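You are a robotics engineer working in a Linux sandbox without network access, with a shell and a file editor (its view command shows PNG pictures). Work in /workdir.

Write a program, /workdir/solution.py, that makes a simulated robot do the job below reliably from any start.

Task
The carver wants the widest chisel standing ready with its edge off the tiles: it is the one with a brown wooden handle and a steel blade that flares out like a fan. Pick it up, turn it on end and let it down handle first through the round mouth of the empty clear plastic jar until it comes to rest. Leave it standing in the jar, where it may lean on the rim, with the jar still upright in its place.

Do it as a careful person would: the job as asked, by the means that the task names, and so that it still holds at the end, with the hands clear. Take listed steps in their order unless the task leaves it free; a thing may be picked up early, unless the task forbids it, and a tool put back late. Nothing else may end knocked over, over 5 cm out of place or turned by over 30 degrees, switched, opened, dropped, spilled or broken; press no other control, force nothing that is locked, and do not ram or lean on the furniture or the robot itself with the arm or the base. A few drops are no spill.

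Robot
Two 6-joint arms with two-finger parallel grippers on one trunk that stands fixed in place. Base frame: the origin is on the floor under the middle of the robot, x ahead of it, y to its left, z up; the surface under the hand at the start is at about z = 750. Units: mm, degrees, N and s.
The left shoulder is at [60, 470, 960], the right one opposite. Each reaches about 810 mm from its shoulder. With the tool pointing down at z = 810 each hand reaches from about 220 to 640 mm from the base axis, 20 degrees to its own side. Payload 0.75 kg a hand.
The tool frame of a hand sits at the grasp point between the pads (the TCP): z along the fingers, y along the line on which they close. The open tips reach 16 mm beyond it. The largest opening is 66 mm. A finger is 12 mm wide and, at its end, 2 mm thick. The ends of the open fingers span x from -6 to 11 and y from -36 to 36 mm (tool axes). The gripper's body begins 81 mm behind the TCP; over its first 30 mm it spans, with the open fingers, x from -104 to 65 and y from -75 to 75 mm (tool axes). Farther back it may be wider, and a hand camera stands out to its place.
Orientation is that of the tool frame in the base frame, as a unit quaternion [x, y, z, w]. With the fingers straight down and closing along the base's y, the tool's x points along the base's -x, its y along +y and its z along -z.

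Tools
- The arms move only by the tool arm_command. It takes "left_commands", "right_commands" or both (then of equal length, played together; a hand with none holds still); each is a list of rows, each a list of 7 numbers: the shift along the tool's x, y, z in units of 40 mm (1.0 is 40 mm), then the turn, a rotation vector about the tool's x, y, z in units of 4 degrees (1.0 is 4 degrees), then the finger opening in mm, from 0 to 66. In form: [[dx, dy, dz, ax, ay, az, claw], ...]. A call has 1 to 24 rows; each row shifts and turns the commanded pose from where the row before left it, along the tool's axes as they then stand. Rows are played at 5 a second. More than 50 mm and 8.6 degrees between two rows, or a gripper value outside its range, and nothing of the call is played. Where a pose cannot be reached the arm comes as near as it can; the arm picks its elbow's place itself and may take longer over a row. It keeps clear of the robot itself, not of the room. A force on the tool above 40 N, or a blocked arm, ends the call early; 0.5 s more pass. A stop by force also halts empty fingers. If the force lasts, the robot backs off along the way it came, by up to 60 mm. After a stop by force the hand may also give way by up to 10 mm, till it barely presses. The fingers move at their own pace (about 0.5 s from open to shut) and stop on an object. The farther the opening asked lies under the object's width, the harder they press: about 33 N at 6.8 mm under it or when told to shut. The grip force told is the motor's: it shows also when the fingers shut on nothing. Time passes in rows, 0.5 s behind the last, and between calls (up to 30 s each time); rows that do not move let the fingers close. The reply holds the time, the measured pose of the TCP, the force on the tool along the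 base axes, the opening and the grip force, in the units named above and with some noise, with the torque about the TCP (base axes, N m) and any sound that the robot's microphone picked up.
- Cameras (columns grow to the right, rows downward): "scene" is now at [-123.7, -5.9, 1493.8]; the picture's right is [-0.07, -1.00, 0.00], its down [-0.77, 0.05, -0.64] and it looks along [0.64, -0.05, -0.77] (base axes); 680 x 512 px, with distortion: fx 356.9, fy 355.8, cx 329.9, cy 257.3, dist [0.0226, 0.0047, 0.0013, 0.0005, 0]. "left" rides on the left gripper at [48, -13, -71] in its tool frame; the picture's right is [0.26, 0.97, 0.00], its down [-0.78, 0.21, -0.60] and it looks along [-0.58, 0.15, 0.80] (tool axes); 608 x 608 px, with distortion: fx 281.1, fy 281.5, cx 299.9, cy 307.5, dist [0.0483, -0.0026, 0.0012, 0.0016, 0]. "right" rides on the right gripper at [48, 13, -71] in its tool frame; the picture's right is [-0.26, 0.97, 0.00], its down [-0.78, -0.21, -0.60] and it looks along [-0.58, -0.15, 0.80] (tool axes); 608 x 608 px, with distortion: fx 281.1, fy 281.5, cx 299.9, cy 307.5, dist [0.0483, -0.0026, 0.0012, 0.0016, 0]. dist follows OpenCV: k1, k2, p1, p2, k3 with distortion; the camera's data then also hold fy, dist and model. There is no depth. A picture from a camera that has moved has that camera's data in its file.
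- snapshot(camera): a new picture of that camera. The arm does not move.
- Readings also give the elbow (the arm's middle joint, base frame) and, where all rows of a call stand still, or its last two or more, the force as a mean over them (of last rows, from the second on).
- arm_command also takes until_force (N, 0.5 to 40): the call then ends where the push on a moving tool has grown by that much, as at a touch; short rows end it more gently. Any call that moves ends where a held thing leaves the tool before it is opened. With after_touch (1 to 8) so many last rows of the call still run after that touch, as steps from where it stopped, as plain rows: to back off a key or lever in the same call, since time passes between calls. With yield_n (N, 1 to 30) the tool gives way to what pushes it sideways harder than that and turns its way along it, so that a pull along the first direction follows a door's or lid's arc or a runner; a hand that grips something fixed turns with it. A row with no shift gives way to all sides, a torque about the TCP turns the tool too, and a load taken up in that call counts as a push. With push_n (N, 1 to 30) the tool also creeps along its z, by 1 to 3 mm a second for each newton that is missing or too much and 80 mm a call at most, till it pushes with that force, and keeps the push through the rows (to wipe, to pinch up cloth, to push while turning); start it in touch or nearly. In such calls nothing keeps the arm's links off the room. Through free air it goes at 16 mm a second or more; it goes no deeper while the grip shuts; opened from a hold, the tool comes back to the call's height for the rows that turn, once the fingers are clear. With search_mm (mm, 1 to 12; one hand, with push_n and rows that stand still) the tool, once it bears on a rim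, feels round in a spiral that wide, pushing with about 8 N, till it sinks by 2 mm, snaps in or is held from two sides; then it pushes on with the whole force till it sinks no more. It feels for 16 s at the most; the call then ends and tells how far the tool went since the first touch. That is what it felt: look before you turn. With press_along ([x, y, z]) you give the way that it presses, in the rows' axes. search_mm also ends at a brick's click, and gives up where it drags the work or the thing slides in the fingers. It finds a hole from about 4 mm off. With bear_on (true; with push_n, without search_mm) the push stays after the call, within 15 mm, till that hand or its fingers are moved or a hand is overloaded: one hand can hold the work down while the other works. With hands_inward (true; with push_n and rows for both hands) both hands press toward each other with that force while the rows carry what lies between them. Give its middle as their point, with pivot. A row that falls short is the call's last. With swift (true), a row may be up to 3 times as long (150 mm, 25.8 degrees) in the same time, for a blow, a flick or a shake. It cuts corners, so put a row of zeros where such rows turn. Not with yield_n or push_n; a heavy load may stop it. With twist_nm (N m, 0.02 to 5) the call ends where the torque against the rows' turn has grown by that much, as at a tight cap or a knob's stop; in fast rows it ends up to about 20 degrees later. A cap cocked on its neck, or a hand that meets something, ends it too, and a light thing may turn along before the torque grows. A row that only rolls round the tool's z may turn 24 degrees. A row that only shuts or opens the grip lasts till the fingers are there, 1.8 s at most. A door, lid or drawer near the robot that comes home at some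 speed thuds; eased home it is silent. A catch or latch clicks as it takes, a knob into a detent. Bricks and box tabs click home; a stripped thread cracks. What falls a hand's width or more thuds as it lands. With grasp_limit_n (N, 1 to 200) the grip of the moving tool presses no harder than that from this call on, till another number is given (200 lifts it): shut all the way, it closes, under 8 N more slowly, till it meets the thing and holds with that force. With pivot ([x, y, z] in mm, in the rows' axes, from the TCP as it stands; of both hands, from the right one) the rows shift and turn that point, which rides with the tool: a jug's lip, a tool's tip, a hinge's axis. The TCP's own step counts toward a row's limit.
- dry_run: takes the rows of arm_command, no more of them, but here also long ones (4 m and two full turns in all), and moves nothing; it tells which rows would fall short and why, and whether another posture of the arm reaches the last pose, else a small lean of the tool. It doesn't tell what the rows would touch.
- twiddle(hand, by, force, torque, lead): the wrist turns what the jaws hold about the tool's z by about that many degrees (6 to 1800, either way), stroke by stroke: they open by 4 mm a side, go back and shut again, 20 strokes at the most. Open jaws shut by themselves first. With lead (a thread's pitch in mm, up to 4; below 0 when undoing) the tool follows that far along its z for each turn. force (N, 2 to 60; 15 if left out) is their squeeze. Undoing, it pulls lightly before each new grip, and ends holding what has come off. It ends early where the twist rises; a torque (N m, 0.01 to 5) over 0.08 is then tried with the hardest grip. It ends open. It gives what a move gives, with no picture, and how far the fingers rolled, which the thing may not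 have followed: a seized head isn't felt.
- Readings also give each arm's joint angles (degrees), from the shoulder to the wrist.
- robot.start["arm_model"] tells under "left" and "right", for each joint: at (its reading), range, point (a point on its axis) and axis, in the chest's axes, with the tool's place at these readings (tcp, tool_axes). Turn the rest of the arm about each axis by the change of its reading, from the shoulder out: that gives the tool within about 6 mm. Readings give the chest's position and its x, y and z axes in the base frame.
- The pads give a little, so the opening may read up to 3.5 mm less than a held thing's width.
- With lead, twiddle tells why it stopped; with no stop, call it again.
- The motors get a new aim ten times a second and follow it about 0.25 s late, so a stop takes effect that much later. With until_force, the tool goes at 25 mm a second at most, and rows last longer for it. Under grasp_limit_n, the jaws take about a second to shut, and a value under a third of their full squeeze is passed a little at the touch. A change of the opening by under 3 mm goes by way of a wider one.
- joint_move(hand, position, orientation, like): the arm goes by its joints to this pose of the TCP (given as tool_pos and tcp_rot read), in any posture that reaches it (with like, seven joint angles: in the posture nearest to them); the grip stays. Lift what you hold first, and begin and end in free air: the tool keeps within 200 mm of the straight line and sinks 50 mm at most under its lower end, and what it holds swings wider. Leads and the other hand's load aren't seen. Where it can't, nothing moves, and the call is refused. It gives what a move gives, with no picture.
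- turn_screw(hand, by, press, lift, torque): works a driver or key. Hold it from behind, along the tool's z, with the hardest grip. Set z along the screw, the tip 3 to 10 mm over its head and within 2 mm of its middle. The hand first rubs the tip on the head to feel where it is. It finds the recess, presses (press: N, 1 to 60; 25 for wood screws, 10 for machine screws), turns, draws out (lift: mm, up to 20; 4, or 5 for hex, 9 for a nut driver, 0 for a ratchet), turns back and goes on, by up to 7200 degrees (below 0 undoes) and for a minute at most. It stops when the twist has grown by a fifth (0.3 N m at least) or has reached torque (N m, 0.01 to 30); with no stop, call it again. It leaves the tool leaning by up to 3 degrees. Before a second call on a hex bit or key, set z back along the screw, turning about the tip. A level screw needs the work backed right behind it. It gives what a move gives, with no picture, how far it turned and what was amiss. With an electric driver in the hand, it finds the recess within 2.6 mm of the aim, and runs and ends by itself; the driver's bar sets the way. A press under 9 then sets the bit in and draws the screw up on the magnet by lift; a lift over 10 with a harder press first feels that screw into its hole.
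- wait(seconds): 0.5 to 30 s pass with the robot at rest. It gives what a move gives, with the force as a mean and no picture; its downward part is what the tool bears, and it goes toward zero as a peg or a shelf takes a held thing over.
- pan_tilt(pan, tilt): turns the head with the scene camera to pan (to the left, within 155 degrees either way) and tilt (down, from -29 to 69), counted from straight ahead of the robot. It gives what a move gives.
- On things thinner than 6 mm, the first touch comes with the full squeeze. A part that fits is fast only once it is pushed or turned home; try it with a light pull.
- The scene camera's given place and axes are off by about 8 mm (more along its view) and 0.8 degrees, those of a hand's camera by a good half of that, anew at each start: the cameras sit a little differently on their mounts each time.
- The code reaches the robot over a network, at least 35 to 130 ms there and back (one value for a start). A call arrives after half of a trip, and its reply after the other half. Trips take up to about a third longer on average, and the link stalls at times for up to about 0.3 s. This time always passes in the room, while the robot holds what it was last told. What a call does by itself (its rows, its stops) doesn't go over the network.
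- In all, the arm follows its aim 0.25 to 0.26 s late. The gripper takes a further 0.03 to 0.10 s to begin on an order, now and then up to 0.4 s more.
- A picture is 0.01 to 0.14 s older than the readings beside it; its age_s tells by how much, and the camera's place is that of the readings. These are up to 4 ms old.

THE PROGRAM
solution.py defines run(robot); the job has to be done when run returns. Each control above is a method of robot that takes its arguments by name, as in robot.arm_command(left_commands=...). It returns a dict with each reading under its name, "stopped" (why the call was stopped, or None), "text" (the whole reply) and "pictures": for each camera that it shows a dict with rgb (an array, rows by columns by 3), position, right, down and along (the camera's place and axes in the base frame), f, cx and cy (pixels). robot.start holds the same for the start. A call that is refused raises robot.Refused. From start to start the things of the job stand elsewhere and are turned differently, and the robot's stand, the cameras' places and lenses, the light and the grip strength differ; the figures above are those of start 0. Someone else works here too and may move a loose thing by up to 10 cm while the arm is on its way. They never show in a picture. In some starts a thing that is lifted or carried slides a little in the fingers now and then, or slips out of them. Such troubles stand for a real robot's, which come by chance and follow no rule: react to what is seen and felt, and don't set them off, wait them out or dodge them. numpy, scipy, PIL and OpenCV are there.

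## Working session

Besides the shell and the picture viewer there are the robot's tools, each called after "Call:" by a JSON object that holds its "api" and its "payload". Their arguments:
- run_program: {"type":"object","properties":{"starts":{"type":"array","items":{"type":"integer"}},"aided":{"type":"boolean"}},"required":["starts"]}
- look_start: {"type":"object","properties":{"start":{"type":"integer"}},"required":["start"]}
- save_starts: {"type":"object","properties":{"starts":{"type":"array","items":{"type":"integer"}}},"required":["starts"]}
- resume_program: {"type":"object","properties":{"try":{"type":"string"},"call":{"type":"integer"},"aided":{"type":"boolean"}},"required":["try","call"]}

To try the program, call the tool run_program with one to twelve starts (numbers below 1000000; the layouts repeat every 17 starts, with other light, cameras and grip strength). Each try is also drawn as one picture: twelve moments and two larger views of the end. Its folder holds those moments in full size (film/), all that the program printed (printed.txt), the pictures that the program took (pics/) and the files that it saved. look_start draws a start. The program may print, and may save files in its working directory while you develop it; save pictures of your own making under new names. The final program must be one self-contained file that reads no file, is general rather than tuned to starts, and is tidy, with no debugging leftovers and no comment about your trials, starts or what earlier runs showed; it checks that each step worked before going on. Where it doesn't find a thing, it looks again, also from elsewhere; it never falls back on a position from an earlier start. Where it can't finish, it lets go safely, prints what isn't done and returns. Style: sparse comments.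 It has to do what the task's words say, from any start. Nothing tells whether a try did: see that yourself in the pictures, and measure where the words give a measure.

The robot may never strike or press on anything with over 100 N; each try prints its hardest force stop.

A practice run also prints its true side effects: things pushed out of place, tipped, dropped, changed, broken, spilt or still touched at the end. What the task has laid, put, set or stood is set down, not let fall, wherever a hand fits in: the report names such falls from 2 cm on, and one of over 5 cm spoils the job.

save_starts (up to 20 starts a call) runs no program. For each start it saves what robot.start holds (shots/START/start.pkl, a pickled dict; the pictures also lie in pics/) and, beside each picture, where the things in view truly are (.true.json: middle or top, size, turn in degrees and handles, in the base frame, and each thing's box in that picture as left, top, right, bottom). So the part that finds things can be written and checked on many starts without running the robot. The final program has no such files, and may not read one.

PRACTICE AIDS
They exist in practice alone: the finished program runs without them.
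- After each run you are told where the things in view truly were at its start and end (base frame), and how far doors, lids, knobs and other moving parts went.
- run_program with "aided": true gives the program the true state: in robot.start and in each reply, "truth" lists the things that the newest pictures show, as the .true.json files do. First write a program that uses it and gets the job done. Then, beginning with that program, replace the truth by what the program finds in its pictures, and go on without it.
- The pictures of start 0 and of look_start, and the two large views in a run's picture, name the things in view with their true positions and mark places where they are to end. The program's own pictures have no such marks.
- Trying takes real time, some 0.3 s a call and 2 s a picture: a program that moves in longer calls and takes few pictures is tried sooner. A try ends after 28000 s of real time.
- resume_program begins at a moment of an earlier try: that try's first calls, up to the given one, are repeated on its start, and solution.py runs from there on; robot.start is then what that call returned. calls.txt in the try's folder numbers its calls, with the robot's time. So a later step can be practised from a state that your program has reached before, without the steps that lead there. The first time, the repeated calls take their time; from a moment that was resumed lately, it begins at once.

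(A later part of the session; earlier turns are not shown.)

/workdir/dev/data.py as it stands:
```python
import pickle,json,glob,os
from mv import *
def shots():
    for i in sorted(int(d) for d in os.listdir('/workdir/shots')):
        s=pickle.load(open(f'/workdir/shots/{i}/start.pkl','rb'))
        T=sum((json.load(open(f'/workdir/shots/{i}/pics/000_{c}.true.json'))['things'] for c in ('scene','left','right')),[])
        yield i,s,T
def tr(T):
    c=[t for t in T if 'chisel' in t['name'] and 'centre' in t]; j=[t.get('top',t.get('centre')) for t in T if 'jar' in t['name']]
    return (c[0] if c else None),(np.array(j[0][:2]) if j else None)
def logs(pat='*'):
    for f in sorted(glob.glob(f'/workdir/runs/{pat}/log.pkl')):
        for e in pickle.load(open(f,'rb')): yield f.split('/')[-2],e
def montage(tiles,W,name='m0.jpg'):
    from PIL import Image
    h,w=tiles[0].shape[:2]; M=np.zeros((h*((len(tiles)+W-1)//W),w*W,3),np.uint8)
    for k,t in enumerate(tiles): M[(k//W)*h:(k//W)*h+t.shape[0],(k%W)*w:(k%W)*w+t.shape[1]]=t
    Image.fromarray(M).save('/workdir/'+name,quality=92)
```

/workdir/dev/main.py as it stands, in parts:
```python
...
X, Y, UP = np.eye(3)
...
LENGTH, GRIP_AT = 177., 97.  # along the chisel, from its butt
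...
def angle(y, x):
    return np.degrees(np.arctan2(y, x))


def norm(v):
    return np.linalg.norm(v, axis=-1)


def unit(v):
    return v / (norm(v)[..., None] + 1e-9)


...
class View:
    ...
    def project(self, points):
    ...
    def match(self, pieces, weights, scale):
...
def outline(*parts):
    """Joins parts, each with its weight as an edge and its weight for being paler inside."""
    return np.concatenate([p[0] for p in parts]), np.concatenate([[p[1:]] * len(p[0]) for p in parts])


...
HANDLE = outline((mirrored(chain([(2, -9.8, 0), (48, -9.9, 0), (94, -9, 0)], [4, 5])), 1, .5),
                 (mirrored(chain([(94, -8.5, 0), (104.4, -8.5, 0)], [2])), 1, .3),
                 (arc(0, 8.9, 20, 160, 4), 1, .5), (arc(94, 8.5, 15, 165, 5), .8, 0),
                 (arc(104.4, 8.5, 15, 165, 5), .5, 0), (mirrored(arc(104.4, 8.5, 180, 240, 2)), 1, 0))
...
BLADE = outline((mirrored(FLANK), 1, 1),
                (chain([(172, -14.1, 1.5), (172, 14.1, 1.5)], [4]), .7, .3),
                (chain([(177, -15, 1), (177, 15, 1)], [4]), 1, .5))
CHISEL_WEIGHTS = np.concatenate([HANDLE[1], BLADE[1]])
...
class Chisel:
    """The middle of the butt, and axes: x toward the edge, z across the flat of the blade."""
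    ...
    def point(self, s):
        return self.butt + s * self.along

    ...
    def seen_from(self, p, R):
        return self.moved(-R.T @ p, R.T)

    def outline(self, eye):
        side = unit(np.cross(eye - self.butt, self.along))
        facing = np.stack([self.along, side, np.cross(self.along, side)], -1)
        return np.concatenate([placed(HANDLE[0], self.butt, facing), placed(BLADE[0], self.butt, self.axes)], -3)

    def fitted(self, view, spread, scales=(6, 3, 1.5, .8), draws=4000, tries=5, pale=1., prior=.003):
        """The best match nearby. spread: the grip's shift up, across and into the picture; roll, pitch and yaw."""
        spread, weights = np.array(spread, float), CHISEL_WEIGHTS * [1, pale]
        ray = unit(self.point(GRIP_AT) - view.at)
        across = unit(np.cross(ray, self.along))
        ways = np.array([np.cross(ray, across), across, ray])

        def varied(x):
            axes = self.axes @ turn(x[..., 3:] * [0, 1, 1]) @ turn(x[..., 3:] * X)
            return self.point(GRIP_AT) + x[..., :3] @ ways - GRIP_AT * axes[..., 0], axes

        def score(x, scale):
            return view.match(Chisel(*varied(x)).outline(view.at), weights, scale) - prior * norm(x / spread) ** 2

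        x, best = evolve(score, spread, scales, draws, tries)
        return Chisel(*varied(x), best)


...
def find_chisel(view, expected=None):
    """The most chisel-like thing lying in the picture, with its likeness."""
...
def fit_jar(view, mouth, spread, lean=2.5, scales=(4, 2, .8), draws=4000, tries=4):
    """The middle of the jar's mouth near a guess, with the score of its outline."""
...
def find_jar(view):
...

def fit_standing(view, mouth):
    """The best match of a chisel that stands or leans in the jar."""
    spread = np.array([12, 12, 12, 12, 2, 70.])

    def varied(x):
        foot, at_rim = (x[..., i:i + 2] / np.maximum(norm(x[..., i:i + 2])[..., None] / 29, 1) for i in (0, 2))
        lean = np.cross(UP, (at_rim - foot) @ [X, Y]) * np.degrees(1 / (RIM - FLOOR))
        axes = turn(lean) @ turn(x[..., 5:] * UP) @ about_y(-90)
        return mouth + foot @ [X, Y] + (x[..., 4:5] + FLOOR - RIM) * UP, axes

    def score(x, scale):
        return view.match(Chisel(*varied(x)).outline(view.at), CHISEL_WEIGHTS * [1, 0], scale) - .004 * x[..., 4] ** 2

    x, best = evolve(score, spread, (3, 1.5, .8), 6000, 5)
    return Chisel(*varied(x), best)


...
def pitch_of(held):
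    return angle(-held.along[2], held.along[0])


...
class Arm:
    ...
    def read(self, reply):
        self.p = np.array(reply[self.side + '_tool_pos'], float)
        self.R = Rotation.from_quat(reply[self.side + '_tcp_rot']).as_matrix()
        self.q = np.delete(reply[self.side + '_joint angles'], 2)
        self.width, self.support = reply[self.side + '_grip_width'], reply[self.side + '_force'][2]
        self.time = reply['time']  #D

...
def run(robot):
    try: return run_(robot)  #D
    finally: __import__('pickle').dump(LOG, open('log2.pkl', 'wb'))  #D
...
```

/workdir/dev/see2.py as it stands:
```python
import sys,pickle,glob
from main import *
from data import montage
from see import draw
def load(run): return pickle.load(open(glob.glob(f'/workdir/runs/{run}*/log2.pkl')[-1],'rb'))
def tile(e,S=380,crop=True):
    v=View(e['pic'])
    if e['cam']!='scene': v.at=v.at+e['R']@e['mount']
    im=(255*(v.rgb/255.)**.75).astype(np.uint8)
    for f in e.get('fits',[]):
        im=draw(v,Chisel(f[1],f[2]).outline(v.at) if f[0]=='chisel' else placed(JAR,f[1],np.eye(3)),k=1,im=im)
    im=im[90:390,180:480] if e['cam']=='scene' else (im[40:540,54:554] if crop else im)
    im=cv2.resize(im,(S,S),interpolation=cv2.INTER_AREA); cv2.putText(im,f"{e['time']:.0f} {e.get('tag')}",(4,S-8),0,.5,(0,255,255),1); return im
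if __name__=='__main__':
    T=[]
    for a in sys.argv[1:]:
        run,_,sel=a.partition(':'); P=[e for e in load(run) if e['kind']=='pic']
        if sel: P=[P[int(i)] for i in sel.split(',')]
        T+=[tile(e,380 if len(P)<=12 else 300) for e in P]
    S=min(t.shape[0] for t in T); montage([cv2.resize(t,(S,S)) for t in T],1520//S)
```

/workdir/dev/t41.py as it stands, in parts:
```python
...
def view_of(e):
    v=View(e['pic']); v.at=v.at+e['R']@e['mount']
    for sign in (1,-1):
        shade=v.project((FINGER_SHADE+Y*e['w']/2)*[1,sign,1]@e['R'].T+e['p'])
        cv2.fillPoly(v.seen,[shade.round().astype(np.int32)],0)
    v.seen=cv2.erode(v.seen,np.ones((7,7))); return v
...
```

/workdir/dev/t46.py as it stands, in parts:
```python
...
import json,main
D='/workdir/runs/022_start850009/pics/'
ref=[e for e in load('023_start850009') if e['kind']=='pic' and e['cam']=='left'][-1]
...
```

View /workdir/m0.jpg

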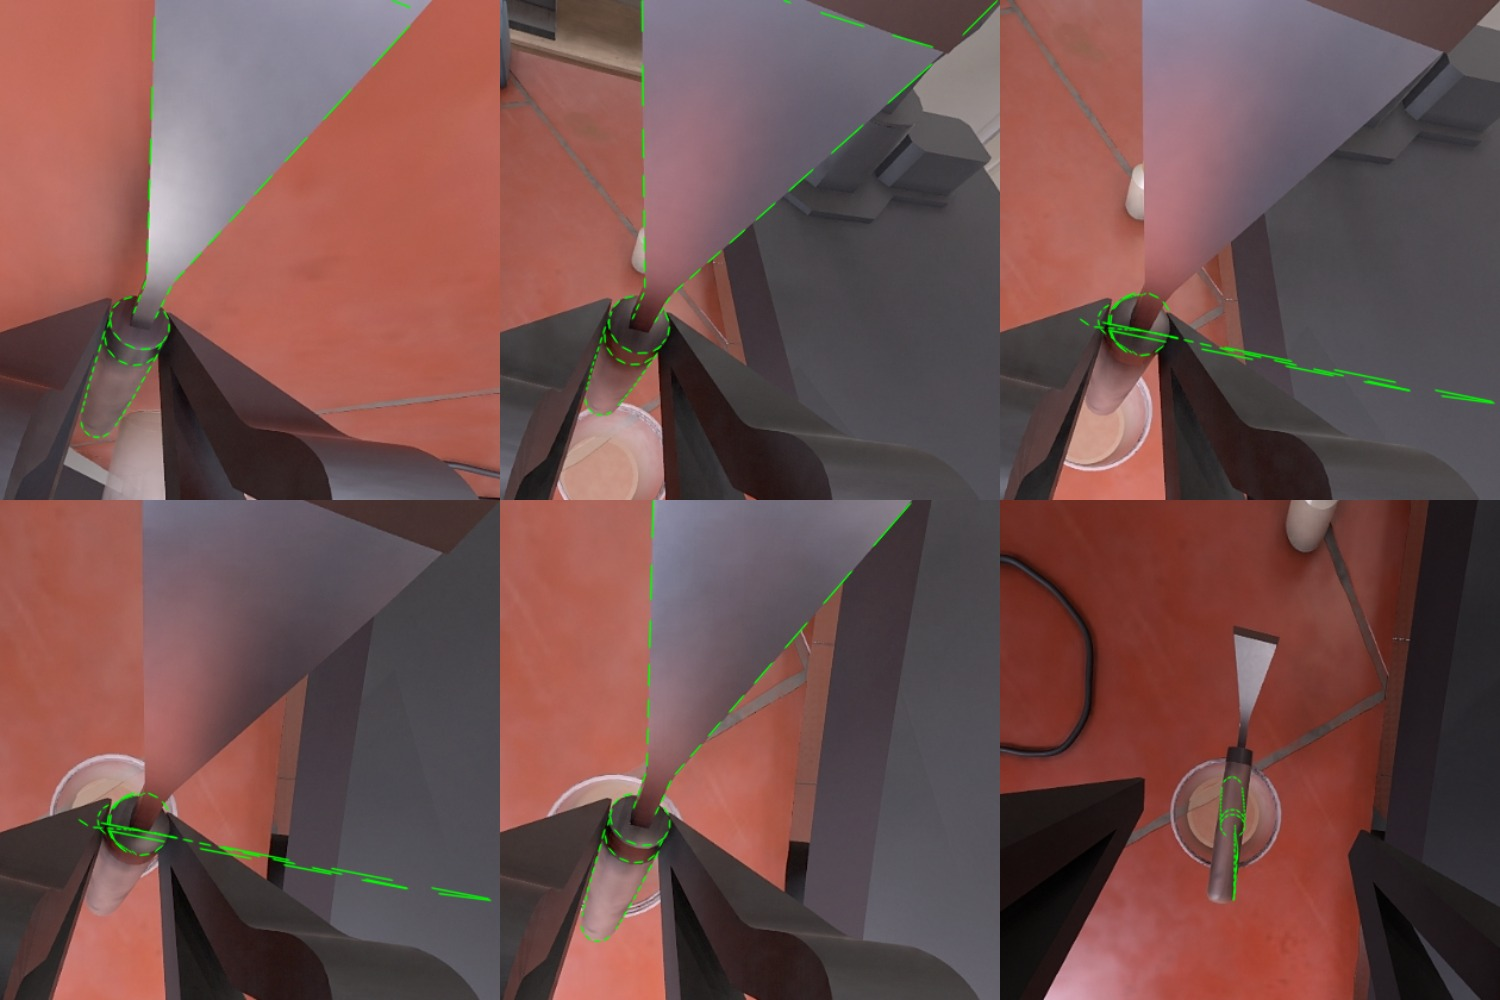

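```bash
cd /workdir/dev; python - <<'E'
s=open('main.py').read()
def rep(a,b):
    global s
    assert s.count(a)==1,(a,s.count(a)); s=s.replace(a,b)
rep('''    def fitted(self, view, spread''','''    def match(self, view, weights, scale):
        """Seen end-on, the outline folds up and would fit any edge, so there it counts for less."""
        sine = norm(np.cross(unit(view.at - self.point(GRIP_AT)), self.along))
        return view.match(self.outline(view.at), weights, scale) * np.clip(4 * sine - .4, 0, 1)

    def fitted(self, view, spread''')
rep("return view.match(Chisel(*varied(x)).outline(view.at), weights, scale) - prior","return Chisel(*varied(x)).match(view, weights, scale) - prior")
rep("return view.match(Chisel(*varied(x)).outline(view.at), CHISEL_WEIGHTS * [1, 0], scale) - .004","return Chisel(*varied(x)).match(view, CHISEL_WEIGHTS * [1, 0], scale) - .004")
open('main.py','w').write(s)
E
python t46.py
cat > t47.py <<'E'
from see2 import *
import main
from t41 import view_of
from multiprocessing import Pool
def false_best(v,c,p,R):
    true=pitch_of(c.seen_from(p,R)); m0=Chisel.match
    def m(self,view,w,sc):
        al=self.along@R; pit=angle(-al[...,2],al[...,0])
        return m0(self,view,w,sc)-.3*np.clip(10-abs(pit-true),0,2)
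    Chisel.match=m
    try: f=c.fitted(v,[3,1.2,2,15,16,1.5],(8,4,2,.8),tries=4,pale=.4,prior=.003)
    finally: Chisel.match=m0
    return true,f
def one(f):
    cv2.setNumThreads(1); run=f.split('/')[-2]; out=[]
    P=[e for e in load(run) if e['kind']=='pic' and e['cam']!='scene' and e['w']<21]
    for e in P[-4::2]:
        v=view_of(e); c=Chisel(*e['fits'][0][1:]); s=c.match(v,CHISEL_WEIGHTS*[1,.4],.8)
        true,fb=false_best(v,c,e['p'],e['R']); out.append((run,e['time'],true,s,pitch_of(fb.seen_from(e['p'],e['R'])),fb.score))
    return out
if __name__=='__main__':
    with Pool(2) as p: R=sum(p.map(one,sorted(sum((glob.glob(f'/workdir/runs/{k}_*/log2.pkl') for k in ('017','018','019','020')),[]))),[])
    R.sort(key=lambda r:r[3]-r[5]); print(len(R))
    for r in R[:14]: print(r[0],'t%.0f true %.0f s=%.2f | false %.0f s=%.2f'%r[1:])
    A=np.array([r[2:] for r in R]); print(np.percentile(A[:,1],[0,10,50,90]).round(2).tolist(),np.percentile(A[:,3],[10,50,90,100]).round(2).tolist())
E
time OMP_NUM_THREADS=1 python t47.py
```

```text
[39] hold held s=0.57 grip=[-2.2 -0.  -5.6] pitch=28 skew=0.3 near=0.57 far=0.58 w=16.7 | tool pitch below level 62 p [374.8 104.3 800.6] butt [327.4  14.4 792.6]
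[47] hold held s=0.37 grip=[-1.5 -0.3 -6.5] pitch=35 skew=0.3 near=0.25 far=0.37 w=16.7 | tool pitch below level 28 p [ 358.  -103.2  989.5] butt [ 356.  -124.1  889.7]
[51] hold held s=0.32 grip=[-1.5 -0.2 -6.5] pitch=35 skew=0.3 near=0.32 far=0.33 w=16.7 | tool pitch below level 36 p [340.6 -89.1 982.3] butt [339.9 -96.6 880.7]
[55] hold held s=0.46 grip=[-1.5 -0.3 -6.4] pitch=35 skew=0.3 near=0.46 far=0.46 w=16.7 | tool pitch below level 61 p [338.2 -88.8 962.5] butt [345.7 -53.3 867.3]
[58] hold held s=0.47 grip=[-1.6 -0.3 -6.4] pitch=27 skew=0.1 near=0.31 far=0.47 w=16.7 | tool pitch below level 60 p [339.2 -92.1 936.4] butt [349.2 -45.4 847.7]
[ 339.6 -102.4  841. ] 0.8745382966682413 0.43935372240358067 [0.  0.3 0.9]
96
020_start69991 t112 true 21 s=0.30 | false 31 s=0.29
020_start69991 t94 true 20 s=0.31 | false 31 s=0.27
020_start70017 t142 true 14 s=0.40 | false 27 s=0.35
018_start410 t112 true 20 s=0.41 | false 31 s=0.34
017_start8330 t133 true 29 s=0.36 | false 39 s=0.27
018_start410 t92 true 20 s=0.39 | false 31 s=0.31
017_start7329 t97 true 22 s=0.37 | false 32 s=0.28
017_start8330 t112 true 29 s=0.36 | false 39 s=0.27
018_start11333 t140 true 15 s=0.40 | false 25 s=0.31
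020_start69989 t150 true 25 s=0.40 | false 35 s=0.31
017_start4326 t130 true 14 s=0.43 | false 25 s=0.33
019_start50007 t217 true 27 s=0.27 | false 40 s=0.17
018_start11333 t120 true 14 s=0.42 | false 24 s=0.32
020_start70000 t126 true 15 s=0.29 | false 2 s=0.19
[0.27, 0.31, 0.39, 0.44] [0.18, 0.25, 0.31, 0.36]
real	1m55.135s
user	3m21.979s
sys	0m12.466s
```

```bash
cd /workdir/dev; cat > t48.py <<'E'
from see2 import *
import main
from t41 import view_of
from multiprocessing import Pool
W0=CHISEL_WEIGHTS.copy(); BUTT=np.r_[(HANDLE[0][...,0]==0).all(1),np.zeros(len(BLADE[0]),bool)]
VAR=[(1,15,.003),(3,15,.003),(1,5,.005),(3,5,.005),(5,5,.005)]
def one(f):
    cv2.setNumThreads(1); run=f.split('/')[-2]; out=[]
    P=[e for e in load(run) if e['kind']=='pic' and e['cam']!='scene' and e['w']<21]
    for e in P[-4::2]:
        v=view_of(e); c=Chisel(*e['fits'][0][1:]); R=e['R']; true=pitch_of(c.seen_from(e['p'],R)); row=[]
        for k,roll,prior in VAR:
            main.CHISEL_WEIGHTS=W0*np.where(BUTT,k,1)[:,None]; m0=Chisel.match
            near=c.fitted(v,[1,1,.5,4,1.5,.7],(2,.8),1000,1,pale=.4,prior=.005)
            def m(self,view,w,sc):
                al=self.along@R; return m0(self,view,w,sc)-.3*np.clip(10-abs(angle(-al[...,2],al[...,0])-true),0,2)
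            Chisel.match=m; fb=c.fitted(v,[3,1.2,2,roll,14,1.5],(8,4,2,.8),tries=3,pale=.4,prior=prior); Chisel.match=m0
            row.append((near.score,fb.score))
        out.append(row)
    return out
if __name__=='__main__':
    with Pool(2) as p: A=np.array(sum(p.map(one,sorted(sum((glob.glob(f'/workdir/runs/{k}_*/log2.pkl') for k in ('018','019','020')),[]))),[]))
    print(BUTT.sum(),W0[:,0].sum())
    for i,v in enumerate(VAR): print(v,'true',np.percentile(A[:,i,0],[0,10,50]).round(2).tolist(),'margin',np.percentile(A[:,i,0]-A[:,i,1],[0,3,10,50]).round(3).tolist())
E
time OMP_NUM_THREADS=1 python t48.py
```

```text
4 67.30000000000001
(1, 15, 0.003) true [0.27, 0.31, 0.4] margin [0.015, 0.057, 0.096, 0.144]
(3, 15, 0.003) true [0.29, 0.32, 0.4] margin [0.052, 0.103, 0.119, 0.161]
(1, 5, 0.005) true [0.27, 0.31, 0.4] margin [0.066, 0.115, 0.127, 0.168]
(3, 5, 0.005) true [0.29, 0.32, 0.4] margin [0.071, 0.115, 0.13, 0.175]
(5, 5, 0.005) true [0.3, 0.33, 0.41] margin [0.059, 0.103, 0.114, 0.163]
real	5m18.955s
user	8m47.140s
sys	0m29.780s
```

```bash
cd /workdir/dev; cat > t49.py <<'E'
from see2 import *
import main,json
from t41 import view_of
from multiprocessing import Pool
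def test(v,guess):
    m,js=fit_jar(v,guess,[6,6,4],1,(1.5,.7),400,2); c=fit_standing(v,m); l,like=find_chisel(v)
    return m,js,c,like
def crop(v,m,c,txt):
    im=cv2.resize(v.rgb,None,fx=3,fy=3,interpolation=cv2.INTER_CUBIC); u=(v.project((m+UP*10)[None])[0]*3).astype(int)
    for a,b in (v.project(c.outline(v.at))*3+1)[::2]: cv2.line(im,tuple(a.round().astype(int)),tuple(b.round().astype(int)),(0,255,0),1)
    im=im[u[1]-95:u[1]+95,u[0]-95:u[0]+95].copy(); cv2.putText(im,txt,(2,184),0,.45,(0,255,255),1); return im
def one(f):
    cv2.setNumThreads(1); run=f.split('/')[-2]; P=[e for e in load(run) if e['kind']=='pic' and e['cam']=='scene']
    guess=[x for x in P[0]['fits'] if x[0]=='jar'][0][1]; v=View(P[-1]['pic']); m,js,c,like=test(v,guess)
    v0=View(P[0]['pic']); c0=fit_standing(v0,guess)
    return run,js,c.score,like,c0.score,crop(v,m,c,f'{run[-5:]} {c.score:.2f} {like:.2f}')
if __name__=='__main__':
    with Pool(2) as p: R=p.map(one,sorted(sum((glob.glob(f'/workdir/runs/{k}_*/log2.pkl') for k in ('018','019','020')),[])))
    A=np.array([r[1:5] for r in R]); 
    for i,n in enumerate(('jar','standing','lying like','empty jar')): print(n,np.percentile(A[:,i],[0,10,50,90,100]).round(2).tolist())
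    D='/workdir/runs/022_start850009/'; d=json.load(open(D+'pics/007_scene.json')); d['rgb']=cv2.resize(cv2.imread(D+'film/11_172s.png')[...,::-1].copy(),(680,512)); v=View(d)
    m,js,c,like=test(v,find_jar(v)[0]); print('failed try',m,js,c.score,like)
    R.sort(key=lambda r:r[2]); montage([r[5] for r in R[:23]]+[crop(v,m,c,f'FAIL {c.score:.2f} {like:.2f}')],8)
E
time OMP_NUM_THREADS=1 python t49.py
```

```text
jar [0.48, 0.67, 0.7, 0.74, 0.77]
standing [0.2, 0.25, 0.3, 0.36, 0.4]
lying like [0.73, 0.8, 0.89, 0.99, 1.05]
empty jar [0.15, 0.17, 0.24, 0.28, 0.38]
failed try [346.5 -82.3 832.7] 0.4703368531073435 0.30016790125690473 1.1864843770363467
real	3m49.807s
user	6m17.234s
sys	0m20.019s
```

View /workdir/m0.jpg

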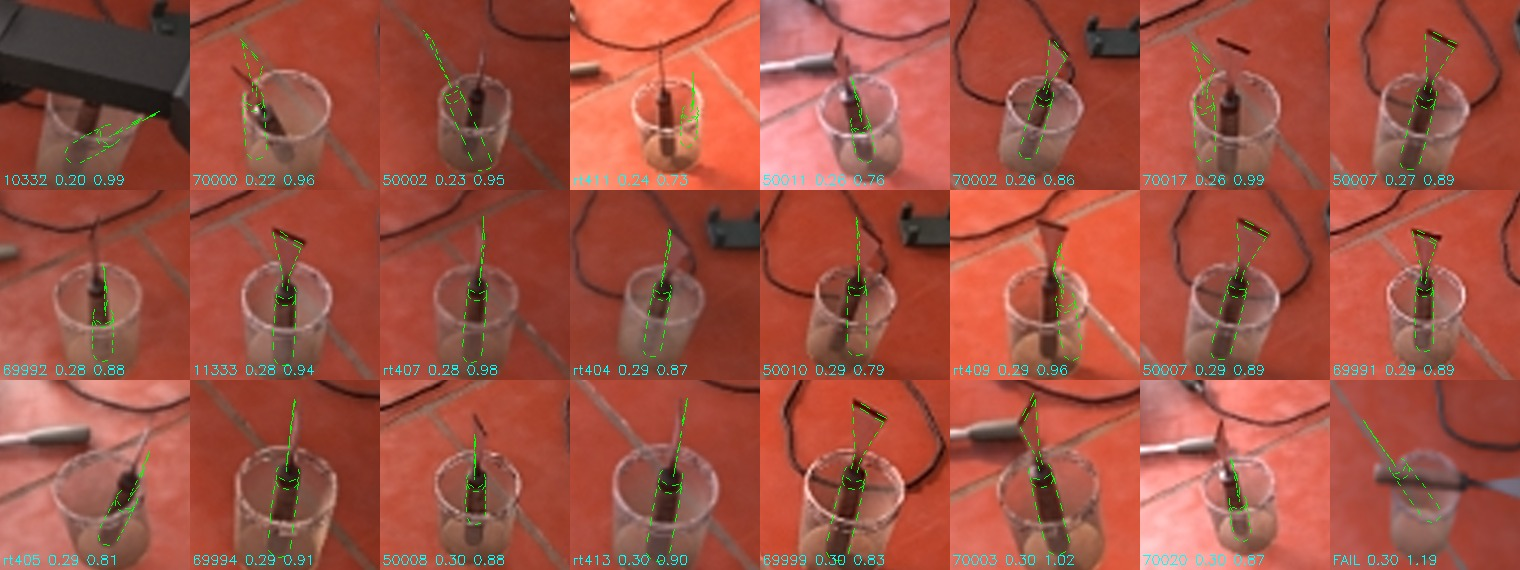

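```bash
cd /workdir/dev; wc -l main.py; sed -n 1,330p main.py
```

```text
977 main.py
"""Stand the fan-bladed chisel, handle down, in the clear jar. Units: mm, degrees, N."""
import contextlib
import itertools

import cv2
import numpy as np
from scipy.spatial.transform import Rotation
np.set_printoptions(precision=1, suppress=True, linewidth=200)  #D
LOG = []  #D
def dbg(*a, **k): LOG.append(dict(kind='text', text=' '.join(map(str, a)) + k.get('end', '\n')))  #D

X, Y, UP = np.eye(3)
TABLE, AXIS_Z, FLOOR, RIM = 750., 759.5, 753., 844.  # heights: tiles, lying chisel's axis, jar's floor and rim
LENGTH, GRIP_AT = 177., 97.  # along the chisel, from its butt
TIP = np.array([2.6, 0, 16])  # between the fingertips, in the tool's frame
OPEN = 66
SIDES = {'left': -1, 'right': 1}


class Setback(Exception):
    """A step did not work out; the job is taken up again from a fresh look."""


def turn(vector):
    return Rotation.from_rotvec(vector, degrees=True).as_matrix()


def rotvec(R):
    return Rotation.from_matrix(R).as_rotvec(degrees=True)


def about_y(angle):
    c, s = np.cos(np.radians(angle)), np.sin(np.radians(angle))
    return np.array([[c, 0, s], [0, 1, 0], [-s, 0, c]])


def about_z(angle):
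    c, s = np.cos(np.radians(angle)), np.sin(np.radians(angle))
    return np.array([[c, -s, 0], [s, c, 0], [0, 0, 1]])


def angle(y, x):
    return np.degrees(np.arctan2(y, x))


def norm(v):
    return np.linalg.norm(v, axis=-1)


def unit(v):
    return v / (norm(v)[..., None] + 1e-9)


# ---- Pictures ----

def blur(image, sigma):
    return cv2.GaussianBlur(image, (0, 0), sigma)


def lookup(image, uv):
    rows = np.asarray(uv, np.float32).reshape(-1, uv.shape[-2], 2)
    return cv2.remap(image, rows, None, cv2.INTER_LINEAR).reshape(uv.shape[:-1] + image.shape[2:])


def edge_maps(rgb, seen):
    """Per pixel: the direction of a colour edge, as a double angle, and the way in which it gets paler."""
    r, g, b = cv2.split(blur(np.log(rgb.astype(np.float32) + 20), .8))
    dy, dx = np.gradient(cv2.merge([(r + g + b) / 3, 2.5 * (g - r), 2 * (b - g)]), axis=(0, 1))
    size = np.sqrt((dx * dx + dy * dy).sum(-1)) + 1e-6
    crest = (size / cv2.dilate(size, np.ones((3, 3)))) ** 2 * seen
    edge = crest / (size * (size + .04))
    pale = crest / (np.hypot(dx[..., 1], dy[..., 1]) + .04)
    maps = [(dx * dx - dy * dy).sum(-1) * edge, 2 * (dx * dy).sum(-1) * edge, dx[..., 1] * pale, dy[..., 1] * pale]
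    return np.stack(maps, -1).astype(np.float32)


def probes(uv, weights):
    """Where the pieces of an outline lie in a picture, and what each expects of the edge maps there."""
    x, y = np.moveaxis(unit(uv[..., 1, :] - uv[..., 0, :]), -1, 0)
    edge, pale = weights.T / weights[:, 0].sum()
    return uv.mean(-2), np.stack([edge * (y * y - x * x), -2 * edge * x * y, pale * y, -pale * x], -1)


class View:
    def __init__(self, picture):
        self.rgb, self.at = picture['rgb'], np.array(picture['position'], float)
        self.axes = Rotation.from_matrix(np.array([picture[k] for k in ('right', 'down', 'along')]).T).as_matrix()
        self.f = np.array([picture['f'], picture.get('fy', picture['f'])])
        self.centre = np.array([picture['cx'], picture['cy']])
        self.dist = picture.get('dist', np.zeros(5))
        self.seen = np.ones(self.rgb.shape[:2], np.float32)
        self.maps = {}

    def project(self, points):
        q = (points - self.at) @ self.axes
        x, y = np.moveaxis(q[..., :2] / np.maximum(q[..., 2:], 1), -1, 0)
        k1, k2, p1, p2, k3 = self.dist
        r = np.minimum(x * x + y * y, 4)
        u = x * k + 2 * p1 * x * y + p2 * (r + 2 * x * x)
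        v = y * k + 2 * p2 * x * y + p1 * (r + 2 * y * y)
        return np.stack([u, v], -1) * self.f + self.centre

    def match(self, pieces, weights, scale):
        if not self.maps:
            self.maps[0] = edge_maps(self.rgb, self.seen)
        if scale not in self.maps:
            self.maps[scale] = blur(self.maps[0], scale) * (.5 + scale)
        uv, expected = probes(self.project(pieces), weights)
        return (lookup(self.maps[scale], uv) * expected).sum((-1, -2))


def evolve(score, spread, scales, draws, tries=1, size=72):
    """Differential evolution, coarse to fine; tries start far and wide, round the best so far or round the guess."""
    rng, best = np.random.default_rng(0), (0, -np.inf)
    for n in range(tries):
        pool = rng.normal(size=(draws, len(spread))) * spread
        pool = (pool, best[0] + .4 * pool, .4 * pool)[n % 3]
        for scale in scales[n % 3:]:
            scores = score(pool, scale)
            keep = np.argsort(-scores)[:size]
            pool, scores = pool[keep], scores[keep]
            for _ in range(14):
                a, b = pool[rng.integers(size, size=(2, size))]
                lead = pool[np.argsort(-scores)[rng.integers(size // 6, size=size)]]
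                new = pool + rng.uniform(.2, .9, (size, 1)) * (lead - pool + a - b)
                new += rng.normal(size=pool.shape) * spread * .004 * scale
                gained = score(new, scale)
                won = gained > scores
                pool[won], scores[won] = new[won], gained[won]
        if scores.max() > best[1]:
            best = pool[scores.argmax()], scores.max()
    return best


# ---- Outlines of the chisel, the jar and the fingers ----

def chain(corners, counts):
    c = np.array(corners, float)
    points = np.concatenate([np.linspace(a, b, n, endpoint=False) for a, b, n in zip(c, c[1:], counts)] + [c[-1:]])
    return np.stack([points[:-1], points[1:]], 1)


def arc(x, radius, start, end, n):
    angles = np.radians(np.linspace(start, end, n + 1))
    radius /= np.cos((angles[1] - angles[0]) / 2)
    return chain([(x, radius * np.cos(a), radius * np.sin(a)) for a in angles], [1] * n)


def mirrored(pieces):
    return np.concatenate([pieces, pieces[:, ::-1] * [1, -1, 1]])


def outline(*parts):
    """Joins parts, each with its weight as an edge and its weight for being paler inside."""
    return np.concatenate([p[0] for p in parts]), np.concatenate([[p[1:]] * len(p[0]) for p in parts])


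def placed(pieces, origin, axes):
    return np.moveaxis(np.tensordot(axes, pieces, (-1, -1)), -3, -1) + origin[..., None, None, :]


HANDLE = outline((mirrored(chain([(2, -9.8, 0), (48, -9.9, 0), (94, -9, 0)], [4, 5])), 1, .5),
                 (mirrored(chain([(94, -8.5, 0), (104.4, -8.5, 0)], [2])), 1, .3),
                 (arc(0, 8.9, 20, 160, 4), 1, .5), (arc(94, 8.5, 15, 165, 5), .8, 0),
                 (arc(104.4, 8.5, 15, 165, 5), .5, 0), (mirrored(arc(104.4, 8.5, 180, 240, 2)), 1, 0))
FLANK = chain([(109, -3, 1.5), (124.5, -3, 1.5), (172, -14.1, 1.5), (177, -15, 1)], [3, 8, 1])
BLADE = outline((mirrored(FLANK), 1, 1),
                (chain([(172, -14.1, 1.5), (172, 14.1, 1.5)], [4]), .7, .3),
                (chain([(177, -15, 1), (177, 15, 1)], [4]), 1, .5))
CHISEL_WEIGHTS = np.concatenate([HANDLE[1], BLADE[1]])
JAR, JAR_WEIGHTS = outline((arc(0, 40.3, 0, 360, 24), 1, 1), (arc(0, 36.2, 360, 0, 24), .6, .6),
                           (arc(-92, 36, 0, 360, 24), .8, .8))
JAR = JAR[..., [1, 2, 0]]
FINGER = chain([(-19.8, 5.7, -28), (-2.7, .6, 16), (7.9, .6, 16), (12.1, 15.4, -10)], [17, 5, 11])
FINGER_SHADE = chain([(18.9, 120, -52), (18.9, 39, -52), (7.9, .6, 16), (-2.7, .6, 16), (-33, 9.6, -62),
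                      (-33, 120, -62)], [12] * 5)[:, 0]


class Chisel:
    """The middle of the butt, and axes: x toward the edge, z across the flat of the blade."""

    def __init__(self, butt, axes, score=0.):
        self.butt, self.axes, self.score = butt, axes, score
        self.along = axes[..., 0]

    def point(self, s):
        return self.butt + s * self.along

    def moved(self, p, R):
        return Chisel(p + R @ self.butt, R @ self.axes, self.score)

    def seen_from(self, p, R):
        return self.moved(-R.T @ p, R.T)

    def outline(self, eye):
        side = unit(np.cross(eye - self.butt, self.along))
        facing = np.stack([self.along, side, np.cross(self.along, side)], -1)
        return np.concatenate([placed(HANDLE[0], self.butt, facing), placed(BLADE[0], self.butt, self.axes)], -3)

    def match(self, view, weights, scale):
        """Seen end-on, the outline folds up and would fit any edge, so there it counts for less."""
        sine = norm(np.cross(unit(view.at - self.point(GRIP_AT)), self.along))
        return view.match(self.outline(view.at), weights, scale) * np.clip(4 * sine - .4, 0, 1)

    def fitted(self, view, spread, scales=(6, 3, 1.5, .8), draws=4000, tries=5, pale=1., prior=.003):
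        """The best match nearby. spread: the grip's shift up, across and into the picture; roll, pitch and yaw."""
        spread, weights = np.array(spread, float), CHISEL_WEIGHTS * [1, pale]
        ray = unit(self.point(GRIP_AT) - view.at)
        across = unit(np.cross(ray, self.along))
        ways = np.array([np.cross(ray, across), across, ray])

        def varied(x):
            axes = self.axes @ turn(x[..., 3:] * [0, 1, 1]) @ turn(x[..., 3:] * X)
            return self.point(GRIP_AT) + x[..., :3] @ ways - GRIP_AT * axes[..., 0], axes

        def score(x, scale):
            return Chisel(*varied(x)).match(view, weights, scale) - prior * norm(x / spread) ** 2

        x, best = evolve(score, spread, scales, draws, tries)
        return Chisel(*varied(x), best)


def lying(middle, yaw):
    axes = about_z(yaw)
    return Chisel(middle - axes[:, 0] * LENGTH / 2, axes)


def likeness(view, chisel):
    """The outline's score, plus how far there is a grey fan at one end and a browner handle at the other."""
    s, y = np.meshgrid(np.arange(-14, 188, 2.), np.arange(-22, 23, 2.))
    shape = blur((abs(y) < np.interp(s, [0, 105, 106, 124, 177], [9, 9, 3, 3, 15], 0, 0)).astype(np.float32), 1)
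    across = unit(np.cross(UP, chisel.along))
    rgb = lookup(view.rgb, view.project(chisel.point(s[..., None]) + y[..., None] * across)).astype(float)
    logs = np.log(rgb + 20)
    brown = logs[..., 0] - logs[..., 2]

    def agrees(values, part):
        return unit(values - values.mean()) @ unit(shape[part] - shape[part].mean())

    fan, handle = s > 110, s < 100
    colours = logs[handle] - logs[handle].mean(0)
    wood = colours @ np.linalg.lstsq(colours, shape[handle], rcond=None)[0]
    form = agrees(rgb[fan, 2], fan) + agrees(-brown[fan], fan) + agrees(wood, handle)
    blade_tint, handle_tint = (np.median(brown[(shape > .8) & part]) for part in (s > 135, s < 90))
    return chisel.score + form / 4 + 2 * np.clip(handle_tint - blade_tint - .15, -.15, 0) + min(.25 - blade_tint, 0)


def chisel_candidates(view, count, step=3., reach=34):
    """Slides the outline, at every heading, over a top view of the bench."""
    grid = np.stack(np.meshgrid(np.arange(110, 700, step), np.arange(600, -520, -step), [AXIS_Z]), -1)[:, :, 0]
    uv = view.project(grid)
    seen = cv2.erode((lookup(view.seen, uv) > .99).astype(np.float32), np.ones((5, 5)))
    top = lookup(blur(view.rgb, .35 * step * view.f[0] / (view.at[2] - TABLE)), uv)
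    maps = cv2.split(blur(edge_maps(top, seen), 1))
    best, yaws = np.zeros(seen.shape), np.zeros(seen.shape)
    for yaw in range(0, 360, 4):
        pieces = lying(np.zeros(3), yaw).outline(UP * 1000)
        at, expected = probes(pieces[..., :2] * [1, -1] / step + reach, CHISEL_WEIGHTS)
        kernel = np.zeros((2 * reach + 1, 2 * reach + 1, 4), np.float32)
        np.add.at(kernel, tuple(at.round().astype(int).T[::-1]), expected)
        score = sum(cv2.filter2D(m, -1, k) for m, k in zip(maps, cv2.split(kernel)))
        yaws[score > best] = yaw
        best = np.maximum(best, score)
    for _ in range(count):
        i = np.unravel_index(best.argmax(), best.shape)
        yield lying(grid[i], yaws[i])
        best[norm(grid - grid[i]) < 20] = 0


def find_chisel(view, expected=None):
    """The most chisel-like thing lying in the picture, with its likeness."""
    if view.at[2] > 1300:
        found = [c.fitted(view, [4, 4, 3, 15, .5, 3], (1.5, .7), 200, 1) for c in chisel_candidates(view, 14)]
    else:
        found = [c.fitted(view, [6, 6, 16, 15, 3.5, 3], draws=2000, tries=2) for c in chisel_candidates(view, 5)]
        if expected:
            found.append(expected.fitted(view, [16, 16, 18, 15, 3.5, 4]))
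    return max(((c, likeness(view, c)) for c in found), key=lambda f: f[1])


def fit_jar(view, mouth, spread, lean=2.5, scales=(4, 2, .8), draws=4000, tries=4):
    """The middle of the jar's mouth near a guess, with the score of its outline."""
    spread = np.array([*spread, lean, lean], float)

    def score(x, scale):
        pieces = placed(JAR, mouth + x[:, :3], turn(x[:, [3, 4, 4]] * [1, 1, 0]))
        return view.match(pieces, JAR_WEIGHTS, scale) - .004 * norm(x / spread) ** 2

    x, best = evolve(score, spread, scales, draws, tries)
    return mouth + x[:3], best


def find_jar(view):
    far = view.at[2] > 1300
    grid = np.stack(np.meshgrid(np.arange(200, 660, 5.), np.arange(-520, 420, 5.), [RIM]), -1).reshape(-1, 3)
    scores = np.concatenate([view.match(placed(JAR, part, np.eye(3)), JAR_WEIGHTS, 1.5 if far else 3)
                             for part in np.array_split(grid, 8)])
    found = []
    for _ in range(5):
        guess = grid[scores.argmax()]
        scores[norm(grid - guess) < 25] = -1
        found.append(fit_jar(view, guess, [4, 4, 4], 1, (1.5, .7), 200, 1) if far else fit_jar(view, guess, [7, 7, 9]))
    mouth, score = max(found, key=lambda f: f[1])
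    return mouth, score if far else score - .1


def fit_standing(view, mouth):
    """The best match of a chisel that stands or leans in the jar."""
    spread = np.array([12, 12, 12, 12, 2, 70.])

    def varied(x):
        foot, at_rim = (x[..., i:i + 2] / np.maximum(norm(x[..., i:i + 2])[..., None] / 29, 1) for i in (0, 2))
        lean = np.cross(UP, (at_rim - foot) @ [X, Y]) * np.degrees(1 / (RIM - FLOOR))
        axes = turn(lean) @ turn(x[..., 5:] * UP) @ about_y(-90)
        return mouth + foot @ [X, Y] + (x[..., 4:5] + FLOOR - RIM) * UP, axes

    def score(x, scale):
        return Chisel(*varied(x)).match(view, CHISEL_WEIGHTS * [1, 0], scale) - .004 * x[..., 4] ** 2

    x, best = evolve(score, spread, (3, 1.5, .8), 6000, 5)
    return Chisel(*varied(x), best)


def clutter(view, points):
    """The share of the points that the picture does not show in front of bare red tile."""
    rgb = lookup(view.rgb, view.project(points)[None])[0] + 10.
    return np.mean((rgb[:, 0] < 1.25 * rgb[:, 1]) | (rgb[:, 0] < 60))
```

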